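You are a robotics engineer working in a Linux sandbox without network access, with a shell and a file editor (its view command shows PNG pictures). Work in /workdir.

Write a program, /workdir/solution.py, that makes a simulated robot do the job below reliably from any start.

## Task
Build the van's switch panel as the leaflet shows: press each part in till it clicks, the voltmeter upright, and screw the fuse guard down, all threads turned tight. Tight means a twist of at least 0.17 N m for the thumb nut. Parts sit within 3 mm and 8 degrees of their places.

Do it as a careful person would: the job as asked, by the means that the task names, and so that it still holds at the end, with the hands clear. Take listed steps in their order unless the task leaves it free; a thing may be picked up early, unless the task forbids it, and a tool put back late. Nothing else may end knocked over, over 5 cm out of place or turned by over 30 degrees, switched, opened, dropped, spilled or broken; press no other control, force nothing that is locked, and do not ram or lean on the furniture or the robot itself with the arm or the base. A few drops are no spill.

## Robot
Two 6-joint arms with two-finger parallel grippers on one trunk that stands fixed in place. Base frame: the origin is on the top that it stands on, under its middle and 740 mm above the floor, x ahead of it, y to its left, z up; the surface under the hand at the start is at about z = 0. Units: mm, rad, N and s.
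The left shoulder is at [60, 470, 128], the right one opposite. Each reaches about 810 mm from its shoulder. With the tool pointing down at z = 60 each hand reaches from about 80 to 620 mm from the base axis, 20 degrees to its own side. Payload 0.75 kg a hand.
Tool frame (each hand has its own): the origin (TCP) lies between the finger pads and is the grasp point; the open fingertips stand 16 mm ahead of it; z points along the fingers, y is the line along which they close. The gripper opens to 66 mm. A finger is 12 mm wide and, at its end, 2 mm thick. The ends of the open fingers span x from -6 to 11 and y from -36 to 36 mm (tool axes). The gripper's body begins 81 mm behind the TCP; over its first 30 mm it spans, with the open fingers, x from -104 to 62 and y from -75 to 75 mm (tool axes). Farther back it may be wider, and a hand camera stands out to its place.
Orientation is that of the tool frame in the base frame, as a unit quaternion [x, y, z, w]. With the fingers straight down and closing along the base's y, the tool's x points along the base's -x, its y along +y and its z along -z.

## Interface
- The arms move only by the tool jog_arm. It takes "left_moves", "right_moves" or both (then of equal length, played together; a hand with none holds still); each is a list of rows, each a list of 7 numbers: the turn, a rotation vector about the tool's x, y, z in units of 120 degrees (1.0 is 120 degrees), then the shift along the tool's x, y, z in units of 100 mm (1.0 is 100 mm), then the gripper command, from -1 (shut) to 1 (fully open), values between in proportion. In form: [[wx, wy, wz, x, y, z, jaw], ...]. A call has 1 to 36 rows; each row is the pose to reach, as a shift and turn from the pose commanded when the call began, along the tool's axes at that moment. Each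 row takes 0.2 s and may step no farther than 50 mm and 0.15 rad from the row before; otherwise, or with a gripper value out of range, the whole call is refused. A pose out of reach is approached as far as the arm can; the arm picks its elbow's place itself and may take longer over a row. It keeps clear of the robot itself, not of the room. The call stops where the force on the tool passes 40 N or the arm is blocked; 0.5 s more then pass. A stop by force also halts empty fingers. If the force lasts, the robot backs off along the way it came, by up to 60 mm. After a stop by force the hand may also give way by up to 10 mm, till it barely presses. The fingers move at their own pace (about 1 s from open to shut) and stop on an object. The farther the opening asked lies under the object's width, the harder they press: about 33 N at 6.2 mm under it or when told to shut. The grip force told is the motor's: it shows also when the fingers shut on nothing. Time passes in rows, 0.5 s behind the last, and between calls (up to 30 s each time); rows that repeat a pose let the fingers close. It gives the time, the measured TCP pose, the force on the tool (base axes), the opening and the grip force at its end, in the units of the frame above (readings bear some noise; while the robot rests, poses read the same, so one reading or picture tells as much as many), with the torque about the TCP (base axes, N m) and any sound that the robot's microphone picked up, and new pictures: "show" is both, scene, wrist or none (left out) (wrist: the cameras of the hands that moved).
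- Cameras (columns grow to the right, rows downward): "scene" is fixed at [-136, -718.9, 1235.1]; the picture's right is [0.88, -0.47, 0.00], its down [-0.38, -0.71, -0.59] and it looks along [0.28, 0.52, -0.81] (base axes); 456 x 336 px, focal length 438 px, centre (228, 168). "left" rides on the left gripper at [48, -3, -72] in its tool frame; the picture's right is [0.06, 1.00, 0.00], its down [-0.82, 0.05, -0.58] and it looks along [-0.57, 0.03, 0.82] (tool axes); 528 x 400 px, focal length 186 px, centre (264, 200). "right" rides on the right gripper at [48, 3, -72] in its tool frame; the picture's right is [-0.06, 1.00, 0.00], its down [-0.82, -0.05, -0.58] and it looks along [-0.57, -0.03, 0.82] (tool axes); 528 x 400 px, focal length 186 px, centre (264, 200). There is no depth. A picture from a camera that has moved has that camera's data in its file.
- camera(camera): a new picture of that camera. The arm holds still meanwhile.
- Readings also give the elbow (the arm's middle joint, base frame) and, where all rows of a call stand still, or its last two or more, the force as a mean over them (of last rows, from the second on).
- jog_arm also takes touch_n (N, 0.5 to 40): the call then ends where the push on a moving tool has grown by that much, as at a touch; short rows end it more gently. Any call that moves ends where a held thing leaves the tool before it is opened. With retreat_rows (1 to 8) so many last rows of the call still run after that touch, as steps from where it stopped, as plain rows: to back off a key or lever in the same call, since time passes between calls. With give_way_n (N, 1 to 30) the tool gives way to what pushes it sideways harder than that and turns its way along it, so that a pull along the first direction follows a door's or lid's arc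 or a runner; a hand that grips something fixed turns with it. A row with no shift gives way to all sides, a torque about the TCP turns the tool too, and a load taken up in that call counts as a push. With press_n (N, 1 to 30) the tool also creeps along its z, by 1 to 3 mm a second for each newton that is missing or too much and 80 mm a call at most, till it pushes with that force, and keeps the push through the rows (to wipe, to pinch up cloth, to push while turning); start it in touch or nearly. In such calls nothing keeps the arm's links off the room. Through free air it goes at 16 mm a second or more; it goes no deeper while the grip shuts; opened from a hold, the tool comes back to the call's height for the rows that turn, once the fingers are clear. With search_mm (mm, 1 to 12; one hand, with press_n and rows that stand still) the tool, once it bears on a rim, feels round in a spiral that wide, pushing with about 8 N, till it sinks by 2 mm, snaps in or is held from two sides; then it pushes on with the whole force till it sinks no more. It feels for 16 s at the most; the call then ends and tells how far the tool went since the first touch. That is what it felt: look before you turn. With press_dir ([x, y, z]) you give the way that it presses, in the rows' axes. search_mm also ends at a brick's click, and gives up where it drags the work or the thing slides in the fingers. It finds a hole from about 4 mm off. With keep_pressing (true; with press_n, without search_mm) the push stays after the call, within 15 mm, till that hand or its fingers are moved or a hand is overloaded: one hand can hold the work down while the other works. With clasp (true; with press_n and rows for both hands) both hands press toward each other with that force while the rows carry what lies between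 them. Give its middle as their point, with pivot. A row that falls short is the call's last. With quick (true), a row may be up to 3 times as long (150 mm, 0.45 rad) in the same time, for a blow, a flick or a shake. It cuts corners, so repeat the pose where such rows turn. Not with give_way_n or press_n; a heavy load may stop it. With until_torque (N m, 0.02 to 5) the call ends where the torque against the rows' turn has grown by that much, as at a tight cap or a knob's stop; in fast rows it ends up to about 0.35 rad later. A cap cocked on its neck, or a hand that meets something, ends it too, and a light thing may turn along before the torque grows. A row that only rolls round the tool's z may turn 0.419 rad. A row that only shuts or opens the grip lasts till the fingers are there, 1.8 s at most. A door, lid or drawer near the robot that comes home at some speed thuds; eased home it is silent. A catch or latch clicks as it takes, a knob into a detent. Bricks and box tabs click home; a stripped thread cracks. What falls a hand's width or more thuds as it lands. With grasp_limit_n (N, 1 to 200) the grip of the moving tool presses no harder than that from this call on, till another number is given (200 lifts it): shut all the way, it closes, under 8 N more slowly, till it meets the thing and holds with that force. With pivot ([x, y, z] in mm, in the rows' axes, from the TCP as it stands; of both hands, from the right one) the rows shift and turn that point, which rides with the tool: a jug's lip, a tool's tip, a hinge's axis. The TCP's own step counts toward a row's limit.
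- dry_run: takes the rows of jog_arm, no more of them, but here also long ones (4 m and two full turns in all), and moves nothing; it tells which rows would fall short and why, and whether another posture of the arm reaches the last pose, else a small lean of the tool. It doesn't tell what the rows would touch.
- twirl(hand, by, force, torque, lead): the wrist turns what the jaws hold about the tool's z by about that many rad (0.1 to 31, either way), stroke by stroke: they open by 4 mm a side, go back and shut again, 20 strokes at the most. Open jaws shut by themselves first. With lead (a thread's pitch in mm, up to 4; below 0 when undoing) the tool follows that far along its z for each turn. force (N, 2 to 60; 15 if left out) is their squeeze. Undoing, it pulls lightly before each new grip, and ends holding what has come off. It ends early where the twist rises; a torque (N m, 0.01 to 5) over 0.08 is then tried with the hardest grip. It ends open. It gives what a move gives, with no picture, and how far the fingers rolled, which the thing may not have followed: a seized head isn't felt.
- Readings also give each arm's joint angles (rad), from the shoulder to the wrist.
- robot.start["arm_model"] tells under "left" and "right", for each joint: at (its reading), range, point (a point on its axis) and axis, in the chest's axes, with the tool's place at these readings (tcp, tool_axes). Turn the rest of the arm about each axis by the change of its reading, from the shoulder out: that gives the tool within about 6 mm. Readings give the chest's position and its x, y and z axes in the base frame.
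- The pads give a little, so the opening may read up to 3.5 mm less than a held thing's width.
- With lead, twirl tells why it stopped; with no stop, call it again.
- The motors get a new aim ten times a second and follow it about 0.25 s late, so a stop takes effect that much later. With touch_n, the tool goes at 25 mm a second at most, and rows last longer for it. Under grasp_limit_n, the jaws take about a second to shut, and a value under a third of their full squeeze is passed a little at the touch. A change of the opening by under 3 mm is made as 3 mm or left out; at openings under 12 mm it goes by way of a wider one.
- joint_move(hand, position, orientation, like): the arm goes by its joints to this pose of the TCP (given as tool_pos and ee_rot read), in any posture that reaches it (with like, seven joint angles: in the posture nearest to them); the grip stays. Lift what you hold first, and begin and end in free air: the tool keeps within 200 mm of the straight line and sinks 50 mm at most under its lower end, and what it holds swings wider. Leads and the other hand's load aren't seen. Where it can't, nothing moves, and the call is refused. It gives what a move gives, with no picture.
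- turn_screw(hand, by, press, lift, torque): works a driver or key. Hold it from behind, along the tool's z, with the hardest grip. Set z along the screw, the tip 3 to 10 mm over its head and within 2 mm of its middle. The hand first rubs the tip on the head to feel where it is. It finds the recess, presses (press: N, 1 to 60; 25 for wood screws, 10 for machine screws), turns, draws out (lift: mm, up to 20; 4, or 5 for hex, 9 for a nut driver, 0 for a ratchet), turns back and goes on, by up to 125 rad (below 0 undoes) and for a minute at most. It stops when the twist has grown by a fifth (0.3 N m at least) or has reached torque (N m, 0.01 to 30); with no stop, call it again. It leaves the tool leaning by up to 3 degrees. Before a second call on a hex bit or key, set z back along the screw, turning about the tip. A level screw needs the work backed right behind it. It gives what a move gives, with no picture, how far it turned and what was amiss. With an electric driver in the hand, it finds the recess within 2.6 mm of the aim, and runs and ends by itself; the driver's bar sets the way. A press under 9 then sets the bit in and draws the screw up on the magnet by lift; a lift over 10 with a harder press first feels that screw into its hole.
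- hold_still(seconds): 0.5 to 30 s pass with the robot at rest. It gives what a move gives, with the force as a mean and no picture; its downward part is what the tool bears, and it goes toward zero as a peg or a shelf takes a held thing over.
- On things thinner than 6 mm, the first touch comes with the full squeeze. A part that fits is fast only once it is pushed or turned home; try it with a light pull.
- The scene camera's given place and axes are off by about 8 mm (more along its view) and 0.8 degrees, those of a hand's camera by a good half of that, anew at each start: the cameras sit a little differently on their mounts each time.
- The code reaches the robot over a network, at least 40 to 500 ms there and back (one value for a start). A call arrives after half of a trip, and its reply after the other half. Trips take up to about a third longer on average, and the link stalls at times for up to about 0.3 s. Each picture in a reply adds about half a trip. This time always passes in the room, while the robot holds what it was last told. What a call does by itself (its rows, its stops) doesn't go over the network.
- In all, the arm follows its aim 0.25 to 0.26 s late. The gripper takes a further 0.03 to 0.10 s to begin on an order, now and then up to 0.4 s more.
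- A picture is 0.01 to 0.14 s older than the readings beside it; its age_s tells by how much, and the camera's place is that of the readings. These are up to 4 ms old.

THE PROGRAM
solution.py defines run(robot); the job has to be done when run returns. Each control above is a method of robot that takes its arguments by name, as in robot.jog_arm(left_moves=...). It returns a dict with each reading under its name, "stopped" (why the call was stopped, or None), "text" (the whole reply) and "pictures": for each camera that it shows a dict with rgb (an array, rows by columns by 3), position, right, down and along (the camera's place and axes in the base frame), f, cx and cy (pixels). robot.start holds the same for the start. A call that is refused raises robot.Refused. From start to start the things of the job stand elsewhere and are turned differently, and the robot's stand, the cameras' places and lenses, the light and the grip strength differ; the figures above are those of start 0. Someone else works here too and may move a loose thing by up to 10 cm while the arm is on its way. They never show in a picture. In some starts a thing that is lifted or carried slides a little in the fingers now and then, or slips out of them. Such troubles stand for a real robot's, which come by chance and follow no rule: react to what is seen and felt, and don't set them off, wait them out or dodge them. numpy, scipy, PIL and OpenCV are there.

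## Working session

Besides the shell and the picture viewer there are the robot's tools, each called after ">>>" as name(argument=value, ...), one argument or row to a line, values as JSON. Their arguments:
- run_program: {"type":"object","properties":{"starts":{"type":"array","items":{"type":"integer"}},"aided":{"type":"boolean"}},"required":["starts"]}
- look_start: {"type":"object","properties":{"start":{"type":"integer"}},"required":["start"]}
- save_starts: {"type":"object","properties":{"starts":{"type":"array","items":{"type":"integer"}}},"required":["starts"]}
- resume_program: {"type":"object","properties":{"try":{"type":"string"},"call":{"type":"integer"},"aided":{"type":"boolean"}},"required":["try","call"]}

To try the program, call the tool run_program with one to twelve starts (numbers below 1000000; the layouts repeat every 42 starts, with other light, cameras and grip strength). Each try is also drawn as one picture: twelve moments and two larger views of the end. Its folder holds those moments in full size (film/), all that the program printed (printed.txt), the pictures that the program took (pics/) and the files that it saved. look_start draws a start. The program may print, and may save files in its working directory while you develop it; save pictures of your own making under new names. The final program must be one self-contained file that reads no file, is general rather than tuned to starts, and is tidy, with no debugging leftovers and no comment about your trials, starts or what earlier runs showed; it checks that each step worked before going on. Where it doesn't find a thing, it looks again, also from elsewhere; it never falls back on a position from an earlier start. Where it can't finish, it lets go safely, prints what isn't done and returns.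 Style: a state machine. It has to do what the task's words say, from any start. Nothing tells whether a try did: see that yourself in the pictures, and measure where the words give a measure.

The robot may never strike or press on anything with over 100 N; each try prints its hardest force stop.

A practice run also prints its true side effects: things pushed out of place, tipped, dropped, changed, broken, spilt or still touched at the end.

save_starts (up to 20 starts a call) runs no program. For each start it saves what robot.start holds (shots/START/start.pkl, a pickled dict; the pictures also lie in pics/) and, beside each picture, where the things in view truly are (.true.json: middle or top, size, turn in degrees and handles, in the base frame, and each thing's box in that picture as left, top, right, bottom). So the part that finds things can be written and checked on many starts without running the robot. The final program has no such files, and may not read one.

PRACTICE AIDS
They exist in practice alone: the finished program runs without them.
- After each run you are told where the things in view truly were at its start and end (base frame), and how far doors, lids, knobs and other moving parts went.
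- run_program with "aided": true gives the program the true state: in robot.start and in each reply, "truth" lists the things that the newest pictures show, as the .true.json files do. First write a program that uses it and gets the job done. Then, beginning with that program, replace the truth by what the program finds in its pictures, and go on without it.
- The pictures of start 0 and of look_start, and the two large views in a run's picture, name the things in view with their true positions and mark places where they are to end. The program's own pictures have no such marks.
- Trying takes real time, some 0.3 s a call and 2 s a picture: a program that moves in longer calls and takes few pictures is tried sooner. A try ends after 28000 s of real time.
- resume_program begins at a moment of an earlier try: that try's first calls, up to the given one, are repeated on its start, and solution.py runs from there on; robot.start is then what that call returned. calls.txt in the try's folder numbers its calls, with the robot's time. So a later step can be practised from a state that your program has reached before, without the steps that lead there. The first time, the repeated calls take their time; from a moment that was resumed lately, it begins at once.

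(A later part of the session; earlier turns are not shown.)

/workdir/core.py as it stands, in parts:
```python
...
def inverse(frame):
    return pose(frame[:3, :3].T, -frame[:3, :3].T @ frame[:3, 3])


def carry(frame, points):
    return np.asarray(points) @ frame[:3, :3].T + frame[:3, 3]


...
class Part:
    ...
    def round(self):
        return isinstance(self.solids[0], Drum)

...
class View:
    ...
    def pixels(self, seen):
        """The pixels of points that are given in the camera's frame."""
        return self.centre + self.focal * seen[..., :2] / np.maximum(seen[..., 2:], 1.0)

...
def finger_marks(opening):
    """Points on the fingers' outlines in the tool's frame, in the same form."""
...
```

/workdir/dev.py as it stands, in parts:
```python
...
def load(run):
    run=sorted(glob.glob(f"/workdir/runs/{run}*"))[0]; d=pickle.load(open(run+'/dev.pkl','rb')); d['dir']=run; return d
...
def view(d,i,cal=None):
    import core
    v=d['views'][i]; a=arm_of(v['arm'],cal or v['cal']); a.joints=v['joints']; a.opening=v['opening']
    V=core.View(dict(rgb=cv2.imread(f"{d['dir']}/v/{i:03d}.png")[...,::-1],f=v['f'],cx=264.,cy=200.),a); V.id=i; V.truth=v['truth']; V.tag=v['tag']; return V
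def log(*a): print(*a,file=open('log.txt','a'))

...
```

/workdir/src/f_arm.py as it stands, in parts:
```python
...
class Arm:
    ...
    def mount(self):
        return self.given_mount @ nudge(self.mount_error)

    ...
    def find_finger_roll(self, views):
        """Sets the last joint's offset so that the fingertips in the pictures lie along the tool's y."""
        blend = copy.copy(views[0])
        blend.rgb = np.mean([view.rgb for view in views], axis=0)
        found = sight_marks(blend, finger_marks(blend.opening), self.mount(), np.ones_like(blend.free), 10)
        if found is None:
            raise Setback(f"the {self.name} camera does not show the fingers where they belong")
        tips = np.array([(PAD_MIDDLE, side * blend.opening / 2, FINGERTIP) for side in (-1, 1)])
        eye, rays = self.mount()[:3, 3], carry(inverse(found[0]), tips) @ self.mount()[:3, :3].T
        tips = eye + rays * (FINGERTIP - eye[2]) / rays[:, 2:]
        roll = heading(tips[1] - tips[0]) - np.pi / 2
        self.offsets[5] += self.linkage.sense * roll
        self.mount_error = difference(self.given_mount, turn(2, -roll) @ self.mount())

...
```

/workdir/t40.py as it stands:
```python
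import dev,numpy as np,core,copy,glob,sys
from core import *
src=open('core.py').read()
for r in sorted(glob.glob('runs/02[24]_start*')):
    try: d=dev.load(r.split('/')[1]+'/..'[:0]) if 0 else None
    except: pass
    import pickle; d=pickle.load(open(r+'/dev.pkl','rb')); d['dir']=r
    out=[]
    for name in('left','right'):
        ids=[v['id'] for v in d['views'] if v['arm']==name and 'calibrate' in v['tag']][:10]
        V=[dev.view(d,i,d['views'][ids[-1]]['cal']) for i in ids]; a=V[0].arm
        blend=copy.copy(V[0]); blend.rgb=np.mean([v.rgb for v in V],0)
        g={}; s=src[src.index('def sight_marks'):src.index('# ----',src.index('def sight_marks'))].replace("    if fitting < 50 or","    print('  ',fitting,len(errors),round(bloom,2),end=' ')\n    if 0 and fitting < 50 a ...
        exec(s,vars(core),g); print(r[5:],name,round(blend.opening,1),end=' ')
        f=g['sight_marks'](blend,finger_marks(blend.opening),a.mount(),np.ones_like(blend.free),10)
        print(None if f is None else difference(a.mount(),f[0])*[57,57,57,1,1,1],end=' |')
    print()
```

```bash
cd /workdir && python3 - <<'E'
def sub(f,a,b):
    s=open(f).read(); assert s.count(a)==1,(f,a,s.count(a)); open(f,'w').write(s.replace(a,b))
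def between(f,a,b,new):
    s=open(f).read(); i=s.index(a); j=s.index(b,i) if b else len(s); open(f,'w').write(s[:i]+new+s[j:])
A='src/f_arm.py'
sub(A,"blend.rgb = np.mean([view.rgb for view in views], axis=0)","blend.rgb = 2 * np.mean([view.rgb for view in views], axis=0)")
E
python3 build.py; sed -i 's/blend.rgb=np.mean/blend.rgb=2*np.mean/' t40.py; python3 t40.py 2>&1 | sed 's/  */ /g' | sed -n '3,6p;13p;16,17p'; python3 - <<'E'
import dev,numpy as np,cv2
from core import *
d=dev.load('022_start3'); ids=[v['id'] for v in d['views'] if v['arm']=='right' and 'calibrate' in v['tag']][:10]
V=[dev.view(d,i,d['views'][ids[-1]]['cal']) for i in ids]; im=np.mean([v.rgb for v in V],0)[...,::-1].astype(np.uint8); im=cv2.resize(im,None,fx=2,fy=2,interpolation=cv2.INTER_CUBIC)
for p in V[0].pixels(carry(inverse(V[0].arm.mount()),finger_marks(66)[:,0])): cv2.circle(im,tuple((2*p).astype(int)),1,(0,0,255),-1)
cv2.imwrite('view/a.png',im[250:700])
E
```

```text
022_start10 left 65.9 63 63 -1.15 [-0.26 1.18 -1.99 -1.58 0.9 -2.3 ] |022_start10 right 65.9 70 70 -1.04 [-0.67 -0.47 0.92 0.35 0.12 -1.9 ] |
022_start2 left 66.0 63 63 -0.77 [-0.52 -0.66 1.51 0.56 0.08 -1.51] |022_start2 right 66.0 69 69 -0.66 [-0.68 0.58 -1.49 -0.75 0.14 -1.98] |
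022_start3 left 66.0 69 69 -1.02 [-0.46 0.71 -1.04 -0.85 0.53 -2.42] |022_start3 right 66.0 None |
022_start4 left 66.0 59 59 -0.81 [-0.35 1.78 -2.3 -2.44 0.32 -1.72] |022_start4 right 66.0 64 64 -1.08 [-0.55 0.85 -1.27 -1.38 0.49 -2.35] |
024_start10 left 65.9 61 61 -1.16 [-0.1 1.2 -2.01 -1.6 1.15 -2.18] |024_start10 right 65.9 70 70 -1.08 [-0.72 -0.64 0.91 0.76 0.1 -2.07] |
024_start2 left 66.0 55 55 -0.75 [-0.63 -0.67 1.46 0.61 -0.09 -1.51] |024_start2 right 66.0 60 60 -0.72 [-0.51 0.98 -1.45 -1.42 0.31 -1.89] |
024_start3 left 66.0 64 64 -1.01 [-0.43 0.83 -1.07 -1.08 0.46 -2.23] |024_start3 right 66.0 72 72 -1.09 [-0.59 3.36 -3.9 -5.21 -0.28 -2.32] |
```

View /workdir/view/a.png

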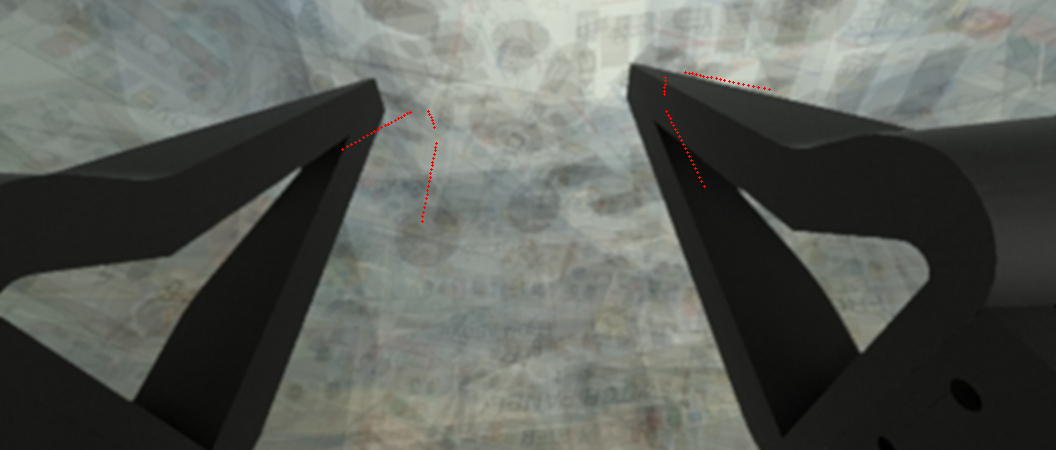

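```bash
cd /workdir && sed -i 's/blend.rgb = 2 \* np.mean/blend.rgb = np.mean/' src/f_arm.py && python3 - <<'E'
import dev,numpy as np
from core import *
for r,name in (('022_start3','right'),('022_start2','left'),('024_start10','left')):
    d=dev.load(r); print(r)
    for v in [v for v in d['views'] if v['arm']==name and 'calibrate' in v['tag']][:12]:
        o,m,b,_=v['cal']; print(v['id'],np.degrees(o).round(1),np.degrees(m[:3]).round(1),m[3:].round(1),b.round(1))
    print([l for l in open(d['dir']+'/log.txt') if l.startswith(name)][-1])
E
```

```text
022_start3
10 [0. 0. 0. 0. 0. 0.] [0. 0. 0.] [0. 0. 0.] [-340.    0.    0.]
11 [-4.3 -0.1 -0.  -1.9 -0.2  0. ] [-0.1 -0.   0.5] [ 0.   0.1 -0.2] [-371.9   53.4    0.2]
12 [-2.9  0.1 -0.1 -1.9 -0.6  0. ] [ 0.2 -1.   1.4] [-5.6 -0.9 -2.8] [-360.6   51.3   -0.3]
13 [ 1.  -0.5  0.9 -3.   2.9  0. ] [-0.7 -0.2  6.8] [-12.4  -6.8  -5.3] [-324.7   53.4   -0.3]
14 [ 1.  -0.2  1.2 -2.4  1.   0. ] [-0.8 -1.3  6. ] [-6.4 -5.1 -6.4] [-328.2   43.1    2. ]
15 [ 1.  -0.2  1.2 -2.4  1.   0. ] [-0.8 -1.3  6. ] [-6.4 -5.1 -6.4] [-328.2   43.1    2. ]
16 [ 0.4 -0.7  0.9 -2.3  1.1  0. ] [-0.7 -1.4  5.1] [-3.2 -6.1 -4.3] [-332.4   42.3   -0.7]
17 [ 0.3  0.6 -0.4 -2.1  1.1  0. ] [-1.  -1.5  5. ] [-3.3 -4.4 -9.7] [-334.1   38.    -2. ]
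18 [ 0.3  0.6 -0.4 -2.1  1.1  0. ] [-1.  -1.5  5. ] [-3.3 -4.4 -9.7] [-334.1   38.    -2. ]
19 [ 0.3  0.6 -0.4 -2.1  1.1  0. ] [-1.  -1.5  5. ] [-3.3 -4.4 -9.7] [-334.1   38.    -2. ]
30 [ 0.3  0.7 -0.3 -2.1  0.3  0. ] [-0.7 -2.   4.7] [ 1.5 -0.3 -9.2] [-339.7   32.7   -1.6]
31 [ 0.3  0.7 -0.2 -2.1  0.2  0. ] [-0.6 -2.1  4.7] [ 2.  -0.  -8.4] [-339.4   32.    -1.5]
right 17 [ 0.25 -0.06  0.62 -1.89 -0.79  5.01] [0.12 0.16 0.01] [ 6.53  1.06 -2.88] [-341.84   23.75    1.09]

022_start2
0 [0. 0. 0. 0. 0. 0.] [0. 0. 0.] [0. 0. 0.] [-340.    0.    0.]
1 [-2.4  0.4  0.2 -1.6  0.1  0. ] [-0.   0.   0.5] [-0.1 -1.3  1.7] [-351.     3.    -2.2]
2 [-0.9  0.4  0.2 -2.   0.9  0. ] [-0.1  0.2 -1.3] [-1.3 -0.3  3.4] [-342.8    8.2   -1.4]
3 [-0.7  0.4  0.2 -1.5  1.2  0. ] [-0.6  0.4 -1.3] [-3.8  2.8  5.8] [-344.6   11.1   -1.8]
4 [-0.1  0.1  0.1 -1.4  1.1  0. ] [-0.5  1.  -1.7] [-6.5 -0.2  8.4] [-339.7   15.9   -0.3]
5 [ 0.1 -0.1  0.2 -1.5  1.2  0. ] [-0.4  1.1 -1.8] [-7.1 -0.7  9.7] [-338.1   16.4    0.3]
6 [ 0.2 -0.   0.2 -1.5  1.2  0. ] [-0.3  1.2 -2. ] [-7.3 -0.8  9.8] [-337.    17.2    0.5]
7 [ 0.3 -0.   0.1 -1.5  1.2  0. ] [-0.3  1.3 -2. ] [-7.5 -0.6  9.6] [-336.1   17.9   -0.1]
8 [ 0.4 -0.1  0.1 -1.5  1.2  0. ] [-0.3  1.3 -2.1] [-7.5 -0.5  9.6] [-335.8   18.    -0.4]
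9 [ 0.4 -0.   0.  -1.5  1.2  0. ] [-0.3  1.4 -2.1] [-7.6 -0.6  9.6] [-335.6   18.4   -0.2]
10 [ 0.4  0.   0.  -1.5  1.2  0. ] [-0.3  1.4 -2.1] [-7.6 -0.6  9.6] [-335.8   18.4   -0. ]
11 [ 0.4  0.   0.  -1.5  1.2  0. ] [-0.3  1.4 -2.1] [-7.5 -0.6  9.6] [-335.8   18.4   -0.1]
left_elbow: [-39.9, 521.9, 412.0]

024_start10
0 [0. 0. 0. 0. 0. 0.] [0. 0. 0.] [0. 0. 0.] [-340.    0.    0.]
1 [ 1.2 -0.   0.   1.3  0.5  0. ] [0.1 0.  0.6] [ 0.   0.3 -0.5] [-331.3   77.8    0.6]
2 [-1.4  0.2  0.   2.2 -0.6  0. ] [-0.2 -0.3  3.4] [-0.2  1.7 -0.5] [-350.2   72.     1.7]
3 [-0.8  0.3  0.   1.8  0.6  0. ] [-0.4 -1.1  2.2] [-1.1 -2.8 -3.5] [-339.3   73.2    2. ]
4 [-0.6  0.3 -0.1  1.7  0.8  0. ] [-0.4 -1.1  1.9] [-0.5 -2.8 -4. ] [-337.7   73.1    1.8]
5 [-0.6  0.3 -0.1  1.7  0.9  0. ] [-0.4 -1.1  2. ] [-0.4 -2.6 -4.3] [-337.8   72.8    1.3]
6 [-0.8  0.2 -0.1  1.8  1.   0. ] [-0.5 -1.2  2.1] [-0.5 -2.8 -4.3] [-338.8   71.6    0.9]
7 [-0.7  0.2 -0.   1.8  0.9  0. ] [-0.5 -1.2  2.1] [-0.6 -2.9 -4. ] [-338.3   72.1    1.3]
8 [-0.7  0.2 -0.   1.8  0.9  0. ] [-0.5 -1.2  2.1] [-0.4 -2.7 -4.2] [-338.3   71.9    0.8]
9 [-0.8  0.1  0.1  1.8  1.   0. ] [-0.5 -1.2  2.1] [-0.4 -2.6 -4.4] [-338.4   71.3   -0.1]
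10 [-0.8  0.1  0.1  1.8  1.   0. ] [-0.5 -1.2  2.1] [-0.4 -2.6 -4.3] [-338.2   71.3    0.1]
11 [-0.8  0.1  0.1  1.8  1.   0. ] [-0.5 -1.2  2.1] [-0.4 -2.6 -4.3] [-338.3   71.3    0. ]
left 18 [-0.82  0.04  0.11  1.8   0.99 -2.52] [-0.51  0.19  0.08] [-2.55 -2.53 -4.37] [-338.56   70.97   -0.14]
```

```bash
cd /workdir && wc -l src/*.py exp/*.py
```

```text
   187 src/a_base.py
   254 src/b_kit.py
    73 src/c_scene.py
   203 src/d_view.py
   396 src/e_find.py
   174 src/e_survey.py
   307 src/f_arm.py
    82 src/g_look.py
   214 src/h_plan.py
   385 src/j_job.py
    14 exp/common.py
    23 exp/data.py
    14 exp/fine.py
     4 exp/full.py
   120 exp/fz.py
    25 exp/geo.py
    33 exp/p1.py
    17 exp/p2.py
     3 exp/s0.py
    27 exp/sub.py
  2555 total
```

```bash
cd /workdir && cat src/a_base.py src/b_kit.py
```

```text
"""Builds the van's switch panel with two arms and their hand cameras.

All places are in the bench frame: its origin lies on the bench under the middle of the
console, x points away from the robot, y to its left, z up. Each arm learns where it stands in
that frame, and how far its joints and its camera are off, by looking at the console.
Lengths are in mm, angles in rad unless a name or a call says degrees.
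"""
import copy
import itertools
from collections import Counter
from dataclasses import dataclass, field, replace
from functools import cache, cached_property

import cv2
import numpy as np
from scipy.linalg import block_diag
from scipy.ndimage import gaussian_filter1d
from scipy.optimize import least_squares
from scipy.spatial import ConvexHull
from scipy.spatial.transform import Rotation


class Setback(Exception):
    """A step did not work out; the state machine decides what to do next."""


# ----------------------------------------------------------------------------------------------
# Poses, as 4 x 4 matrices
# ----------------------------------------------------------------------------------------------

def pose(axes=np.eye(3), place=(0, 0, 0)):
    result = np.eye(4)
    result[:3, :3] = axes
    result[:3, 3] = place
    return result


def shift(x, y, z):
    return pose(place=(x, y, z))


def spin(vector):
    return cv2.Rodrigues(np.array(vector, float))[0]


def spin_vector(axes):
    return Rotation.from_matrix(axes[:3, :3]).as_rotvec()


def turn(axis, angle):
    """The pose that is turned by an angle about the coordinate axis 0, 1 or 2."""
    result = np.eye(4)
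    i, j = (axis + 1) % 3, (axis + 2) % 3
    result[i, i] = result[j, j] = np.cos(angle)
    result[j, i] = np.sin(angle)
    result[i, j] = -result[j, i]
    return result


def turn_deg(axis, degrees):
    return turn(axis, np.radians(degrees))


def nudge(step):
    """The pose of a rotation vector followed by a shift."""
    return pose(spin(step[:3]), step[3:6])


def difference(start, end):
    """The step that nudges one pose into another, in the axes of the first."""
    step = inverse(start) @ end
    return np.r_[spin_vector(step), step[:3, 3]]


def inverse(frame):
    return pose(frame[:3, :3].T, -frame[:3, :3].T @ frame[:3, 3])


def carry(frame, points):
    return np.asarray(points) @ frame[:3, :3].T + frame[:3, 3]


def unit(vectors):
    vectors = np.asarray(vectors, float)
    return vectors / np.maximum(np.linalg.norm(vectors, axis=-1, keepdims=True), 1e-12)


def length(vector):
    return float(np.linalg.norm(vector))


def wrap(angle, period=2 * np.pi):
    return (angle + period / 2) % period - period / 2


def heading(vector):
    return np.arctan2(vector[1], vector[0])


def lean(vector):
    """The angle in degrees between a unit vector and straight up."""
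    return np.degrees(np.arccos(np.clip(vector[2], -1, 1)))


DOWN = turn_deg(1, 180)


# ----------------------------------------------------------------------------------------------
# Arm kinematics
# ----------------------------------------------------------------------------------------------

UPPER_ARM, ELBOW_SET, FOREARM, HAND_LENGTH = 300.0, 60.0, 300.0, 199.7
FLANGE = turn_deg(1, 90)


class Linkage:
    """One arm's six joints, as its motors read them, in the robot's base frame."""

    def __init__(self, name, start):
        model = start["arm_model"][name]
        self.shoulder = np.add(start["chest position"], model["point"][1])
        self.sense = np.sign(model["axis"][0][2])
        self.low, self.high = np.delete(model["range"], 2, axis=0).T

    def frames(self, q):
        waist = shift(*self.shoulder) @ turn(2, self.sense * q[0])
        upper = waist @ turn(1, q[1])
        elbow = upper @ shift(ELBOW_SET, 0, UPPER_ARM) @ turn(1, q[2] - np.pi / 2)
        wrist = elbow @ shift(FOREARM, 0, 0) @ turn(0, self.sense * q[3])
        hand = wrist @ turn(1, q[4])
        tool = hand @ turn(0, self.sense * q[5]) @ shift(HAND_LENGTH, 0, 0) @ FLANGE
        return waist, upper, elbow, wrist, hand, tool

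    def tool(self, q):
        return self.frames(q)[-1]

    def axes(self, q):
        """A point on each joint's axis, the axis itself, and the tool's pose."""
        frames = self.frames(q)
        columns = ((2, self.sense), (1, 1), (1, 1), (0, self.sense), (1, 1), (2, self.sense))
        axes = np.array([frame[:3, i] * sign for frame, (i, sign) in zip(frames, columns)])
        return np.array([frame[:3, 3] for frame in frames]), axes, frames[-1]

    def sharpened(self, q, tool):
        """Joint readings made finer by the reading of the tool's pose."""
        points, axes, own = self.axes(q)
        slopes = np.vstack([axes.T / 7e-4, np.cross(axes, own[:3, 3] - points).T / 0.06, np.eye(6) / 5e-4])
        errors = np.r_[spin_vector(tool @ inverse(own)) / 7e-4, (tool - own)[:3, 3] / 0.06, np.zeros(6)]
        return q + np.linalg.lstsq(slopes, errors, rcond=None)[0]

    def weight_torques(self, q):
        points, axes, tool = self.axes(q)
        weights = (((points[1] + points[2]) / 2, 8.0, 1), ((points[2] + points[3]) / 2, 9.0, 2),
                   (carry(tool, (0, 0, -110)), 9.0, 5))
        torques = np.zeros(6)
        for centre, weight, last_joint in weights:
            arms = centre - points
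            about = (axes[:, 1] * arms[:, 0] - axes[:, 0] * arms[:, 1]) * weight / 1000
            torques[:last_joint + 1] += about[:last_joint + 1]
        return torques

    def solutions(self, tool):
        """The elbow-up joint angles that give a tool pose, whatever the joints' ranges."""
        wrist = carry(tool, (0, 0, -HAND_LENGTH)) - self.shoulder
        out, span, upper = np.hypot(*wrist[:2]), length(wrist), np.hypot(UPPER_ARM, ELBOW_SET)
        if not 60 < span < upper + FOREARM - 0.2:
            return []
        waist = heading(wrist)
        rise = np.arctan2(wrist[2], out) + np.arccos(
            (upper ** 2 + span ** 2 - FOREARM ** 2) / (2 * upper * span))
        shoulder = np.pi / 2 - rise - np.arctan2(ELBOW_SET, UPPER_ARM)
        pitch = -np.arctan2(wrist[2] - upper * np.sin(rise), out - upper * np.cos(rise))
        m = (turn(2, waist) @ turn(1, pitch))[:3, :3].T @ tool[:3, :3] @ FLANGE[:3, :3].T
        return [np.array([self.sense * waist, shoulder, pitch - shoulder + np.pi / 2,
                          self.sense * np.arctan2(s * m[1, 0], -s * m[2, 0]),
                          s * np.arccos(np.clip(m[0, 0], -1, 1)),
                          self.sense * np.arctan2(s * m[0, 1], s * m[0, 2])]) for s in (1, -1)]

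    def nearest(self, tool, q):
        found = [q + wrap(option - q) for option in self.solutions(tool)]
        return min(found, key=lambda option: np.abs(option - q).sum()) if found else None

    def room(self, q):
        """How far the joint nearest to its stop is from it."""
        return float(np.minimum(q - self.low, self.high - q).min())


# ----------------------------------------------------------------------------------------------
# Shapes
# ----------------------------------------------------------------------------------------------

class Solid:
    """A painted box between two corners."""

    def __init__(self, paint, size, heights, at=(0, 0)):
        half = np.multiply(size, (0.5, 0.5))
        self.paint = paint
        self.low, self.high = np.r_[np.subtract(at, half), heights[0]], np.r_[at + half, heights[1]]
        self.middle, self.half = (self.low + self.high) / 2, (self.high - self.low) / 2

    def corners(self):
        return np.array(list(itertools.product(*zip(self.low, self.high))))

    def hull(self):
        return self.corners()

    def spans(self, eye, rays):
        first, second = (self.low - eye) / rays, (self.high - eye) / rays
        return np.minimum(first, second), np.maximum(first, second)

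    def entry(self, eye, rays):
        """How far along each ray the solid begins; infinite where the ray misses it."""
        near, far = self.spans(eye, rays)
        near = np.maximum(np.maximum(near[..., 0], near[..., 1]), near[..., 2])
        far = np.minimum(np.minimum(far[..., 0], far[..., 1]), far[..., 2])
        return np.where((near < far) & (near > 0), near, np.inf)

    def edges(self, eye, spacing):
        """Points on the edges that the eye faces, and the edges' directions."""
        points, directions = [], []
        for axis, signs in itertools.product(range(3), itertools.product((-1, 1), repeat=2)):
            corner = np.insert(signs, axis, 0)
            if (corner * (eye - self.middle) > self.half).any():
                count = int(2 * self.half[axis] / spacing)
                along = np.eye(3)[axis]
                points.append(self.middle + (corner + np.outer(spread(count), along)) * self.half)
                directions += [along] * count
        return np.vstack(points + [np.zeros((0, 3))]), np.reshape(directions, (-1, 3))


class Drum(Solid):
    """A painted cylinder along z."""

    def hull(self):
        angles = np.pi * spread(36)
        return self.middle + self.half * [(np.cos(a), np.sin(a), end) for a in angles for end in (-1, 1)]

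    def spans(self, eye, rays):
        near, far = super().spans(eye, rays)
        x, y = eye[..., 0] - self.middle[0], eye[..., 1] - self.middle[1]
        speed, ahead = rays[..., 0] ** 2 + rays[..., 1] ** 2, -rays[..., 0] * x - rays[..., 1] * y
        chord = np.sqrt(np.maximum(ahead ** 2 - speed * (x ** 2 + y ** 2 - self.half[0] ** 2), 0))
        near[..., 0], far[..., 0] = (ahead - chord) / speed, (ahead + chord) / speed
        return near, far

    def edges(self, eye, spacing):
        offset, radius = eye - self.middle, self.half[0]
        angles = np.pi * spread(int(2 * np.pi * radius / spacing))
        outward = np.c_[np.cos(angles), np.sin(angles), 0 * angles]
        points, directions = [], []
        for end in (-1, 1):
            faced = outward[(outward @ offset > radius) | (end * offset[2] > self.half[2])]
            points.append(self.middle + radius * faced + (0, 0, end * self.half[2]))
            directions.append(np.cross((0, 0, 1), faced))
        if length(offset[:2]) > radius:
            heights = spread(int(2 * self.half[2] / spacing)) * self.half[2]
            for angle in heading(offset) + np.array([-1, 1]) * np.arccos(radius / length(offset[:2])):
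                points.append(self.middle + [(radius * np.cos(angle), radius * np.sin(angle), 0)]
                              + np.outer(heights, (0, 0, 1)))
                directions.append(np.tile((0, 0, 1), (len(heights), 1)))
        return np.vstack(points), np.vstack(directions)


def spread(count):
    """So many evenly spaced values that lie well inside -1 to 1."""
    return (2 * np.arange(count) + 1) / max(count, 1) - 1


def first_hit(solids, eye, rays):
    """The index of the solid that each ray meets first, -1 for none, and how far along it."""
    rays = np.where(rays == 0, 1e-9, rays)
    entries = np.array([solid.entry(eye, rays) for solid in solids])
    depth = entries.min(0)
    return np.where(np.isfinite(depth), entries.argmin(0), -1), depth


# ----------------------------------------------------------------------------------------------
# The kit
# ----------------------------------------------------------------------------------------------

MAT, RACK, FACE = 9.0, 17.0, 53.0
MAT_SIZE, MAT_AT, RACK_SIZE, RACK_AT = (280.0, 860.0), (-10.0, 0.0), (19.0, 191.0), (0.2, 310.0)
CONSOLE, GUARD = (150.0, 320.0), (205.0, 26.0)
COLUMNS = (108.0, 69.0, 30.0, -9.0)
ROCKER_ROW, FUSE_ROW = 33.9, -46.0
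ROCKER_HOLE, ROUND_HOLE = (36.2, 20.8), 28.4
ROUND_HOLES = {"voltmeter": (33.9, -78.0), "charger": (33.9, -130.0), "outlet": (-40.0, -130.0)}
SHAFT, SHAFT_TOP = (-40.0, -85.0), FACE + 13
STUDS, STUD_TOP = ((-46.0, 140.0), (-46.0, -41.0)), FACE + 25


def floor_height(points):
    """The height of the bench, the mat or the console under points, a little inside their rims."""
    height = 0.0
    for size, at, top in ((MAT_SIZE, MAT_AT, MAT), (RACK_SIZE, RACK_AT, RACK), (CONSOLE, (0, 0), FACE)):
        inside = (np.multiply(size, 0.5) - abs(points[..., :2] - at)).min(-1)
        height = np.where((inside > -1.5) & (points[..., 2] > top - 2) | (inside > 2.5), top, height)
    return height


@dataclass(eq=False)
class Part:
    """A part of the kit. Its own z points up when it is seated, its x along its longer side.

    It meets the console at the height "entry" above its seat, and the fingers bring it down to
    "leeway" above it. The voltmeter's "dial" is the angle from its x to the top of its scale.
    """
    name: str
    kind: str
    solids: list
    seat: np.ndarray
    entry: float
    leeway: float
    unseen: tuple = ()
    place: np.ndarray = None
    dial: float = None
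    done: bool = False
    decoys: list = field(default_factory=list)

    @property
    def round(self):
        return isinstance(self.solids[0], Drum)

    @property
    def colour(self):
        """The paint by which the part is best told from the others."""
        return next((solid.paint for solid in self.solids if solid.paint not in ("black", "steel", "white", "hole")
                     and solid.half[2] > 0.5), "black")

    @property
    def half(self):
        return np.max([solid.high for solid in self.solids], axis=0)

    @cached_property
    def hull(self):
        return np.vstack([solid.hull() for solid in (*self.solids, *self.unseen) if solid.half[2] > 0.5])

    @cached_property
    def balls(self):
        """Balls without thickness all over the part's hull."""
        points = np.vstack([self.hull * (t, 1, 1) for t in np.linspace(1, 0, int(self.half[0] / 20) + 1)])
        return np.c_[points, np.zeros(len(points))]

    @cached_property
    def undersides(self):
        """The directions, in the part's frame, that can point down while it rests on level ground."""
        faces = np.unique(ConvexHull(self.hull).equations.round(3), axis=0)
        normals, depths = unit(faces[:, :3]), -faces[:, 3]
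        return normals[depths < np.where(normals @ normals.T > 0.85, depths, np.inf).min(1) + 0.01]

    @property
    def halfway(self):
        """The height above its seat under which the part has surely found its way in."""
        return (self.entry + self.leeway) / 2

    @property
    def started(self):
        """Whether the part was last seen standing in its seat, whether or not it is home."""
        offset = (self.place - self.seat)[:3, 3]
        return length(offset[:2]) < 3 and lean(self.place[:3, 2]) < 14 and offset[2] < self.halfway + 2

    def askew(self, place):
        """By how many degrees a pose turns the voltmeter's scale from upright."""
        return wrap(np.degrees(heading(place[:3, 0])) + self.dial, 360)

    def toppled(self, place):
        """The pose turned on to its nearest underside."""
        down = place[:3, :3] @ self.undersides[(self.undersides @ place[2, :3]).argmin()]
        axis = np.cross(down, (0, 0, -1))
        return pose(spin(unit(axis) * np.arctan2(length(axis), -down[2])) @ place[:3, :3], place[:3, 3])

    def on_level_ground(self, place):
        return np.ptp(floor_height(carry(place, 1.15 * self.hull) + (0, 0, 100))) == 0

    def wobble(self, place):
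        """By how many degrees a pose on level ground misses a stable one."""
        return lean(self.toppled(place)[:3, :3] @ place[2, :3]) if self.on_level_ground(place) else 0.0

    def hover(self, places):
        """How far the part's lowest point is above the bench, the mat or the console in each pose."""
        points = self.hull @ places[..., :3, :3].swapaxes(-1, -2) + places[..., None, :3, 3]
        return (points[..., 2] - floor_height(points)).min(-1)

    def bodies(self, place=None):
        return [(self.place if place is None else place, solid) for solid in (*self.solids, *self.unseen)]


def discs(height, *layers):
    return [Drum(paint, size, (height - 0.1, height + 0.02 * (i + 1))) for i, (paint, size) in enumerate(layers)]


def kit():
    """The parts in the leaflet's order."""
    parts = []
    for colour, y in zip(("yellow", "blue", "green", "red"), COLUMNS):
        solids = [Solid("black", (35.0, 20.2), (-17, 5)), Solid(colour, (43.2, 24), (5, 7.3)),
                  Solid(colour, (36.6, 19.4), (7.3, 16.6))]
        parts.append(Part(colour + " rocker", "rocker", solids, shift(ROCKER_ROW, y, FACE - 5), 22, 11))
    tops = {"voltmeter": [("steel", 33.4), ("white", 31)], "charger": [("teal", 33.4), ("black", 25)],
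            "outlet": [("black", 33.4), ("white", 21.3), ("black", 18.2), ("brass", 4)]}
    for name, ((bezel, size), *layers) in tops.items():
        solids = [Drum("black", 27.7, (-17, 6.5)), Drum(bezel, 35.6, (6.5, 15.6)), Drum(bezel, size, (15.6, 16.7))]
        seat = shift(*ROUND_HOLES[name], FACE - 6.5)
        parts.append(Part(name, "module", solids + discs(16.7, *layers), seat, 23.5, 6))
    solids = [Drum("black", 24, (-8, 7)), Drum("black", 22.6, (7, 8)), Drum("hole", 6, (-8.02, -7.9))]
    parts.append(Part("knob", "knob", solids, shift(*SHAFT, FACE + 10), 11, 4))
    for colour, y in zip(("orange", "red", "brown", "blue"), COLUMNS):
        solids = [Solid(colour, (18.9, 4.9), (-2.7, 9.5))]
        solids += [Solid("steel", (5.3, 0.8), (-9.5, -2.7), (x, 0)) for x in (-4.55, 4.55)]
        seat = shift(FUSE_ROW, y, FACE + 2.7) @ turn_deg(2, 90)
        parts.append(Part(colour + " fuse", "fuse", solids, seat, 6.8, 3.4))
    seat = shift(*np.mean(STUDS, axis=0), FACE + 9) @ turn_deg(2, 90)
    solids = [Solid("clear", GUARD, (8.9, 9))] + [Drum("any", 6.4, (8.9, 9.02), (x, 0)) for x in (-90.5, 90.5)]
    parts.append(Part("guard", "guard", solids, seat, STUD_TOP - FACE, 1, (Solid("any", GUARD, (-9, 8.9)),)))
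    for name, stud in zip(("left nut", "right nut"), STUDS):
        solids = [Drum("brass", 25, (-3.5, 6.5)), Drum("brass", 12, (-6.5, -3.5)), *discs(6.5, ("hole", 6))]
        parts.append(Part(name, "nut", solids, shift(*stud, FACE + 24), 7.5, 6))
    return parts


def furniture(robot_foot):
    """All that stands fixed on the bench, as (pose, solid)."""
    solids = [Solid("table", (760, 1190), (-50, 0)),
              Solid("wood", MAT_SIZE, (0, MAT - 0.1), MAT_AT), Solid("mat", MAT_SIZE, (MAT - 0.1, MAT), MAT_AT),
              Solid("wood", CONSOLE, (MAT, FACE - 3)), Solid("white", CONSOLE, (FACE - 3, FACE)),
              Solid("any", RACK_SIZE, (MAT, RACK), RACK_AT),
              Drum("any", 12, (FACE, FACE + 1.5), SHAFT), Drum("any", 6, (FACE, SHAFT_TOP), SHAFT)]
    solids += [Drum("any", 6, (FACE, STUD_TOP), stud) for stud in STUDS]
    solids += [Solid("any", (11, 25), (FACE, FACE + 3.3), (FUSE_ROW, y)) for y in COLUMNS]
    solids += [Solid("any", (72, 160), (FACE - 1, FACE + 0.1), (17, 50)), Solid("any", (50, 90), (FACE - 1, FACE + 0.1), (26, -104)),
               Solid("any", (50, 86), (FACE - 1, FACE + 0.1), (-48, -108))]
    solids += [Solid("black", (26, 26), (MAT, MAT + 14), (69 * i, 154 * j)) for i in (-1, 1) for j in (-1, 1)]
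    bodies = [(np.eye(4), solid) for solid in solids]
    bodies.append((shift(148, 15, 0) @ turn_deg(1, 30), Solid("any", (140, 500), (0, 320), (70, 0))))
    foot = shift(*robot_foot[:2], 0)
    bodies += [(foot, Drum("any", 110, (0, 30))), (foot, Drum("any", 60, (0, 600)))]
    bodies += [(foot, Drum("black", size, (0, height), (60, 470 * side)))
               for size, height in ((200, 20), (150, 160)) for side in (-1, 1)]
    return bodies
```

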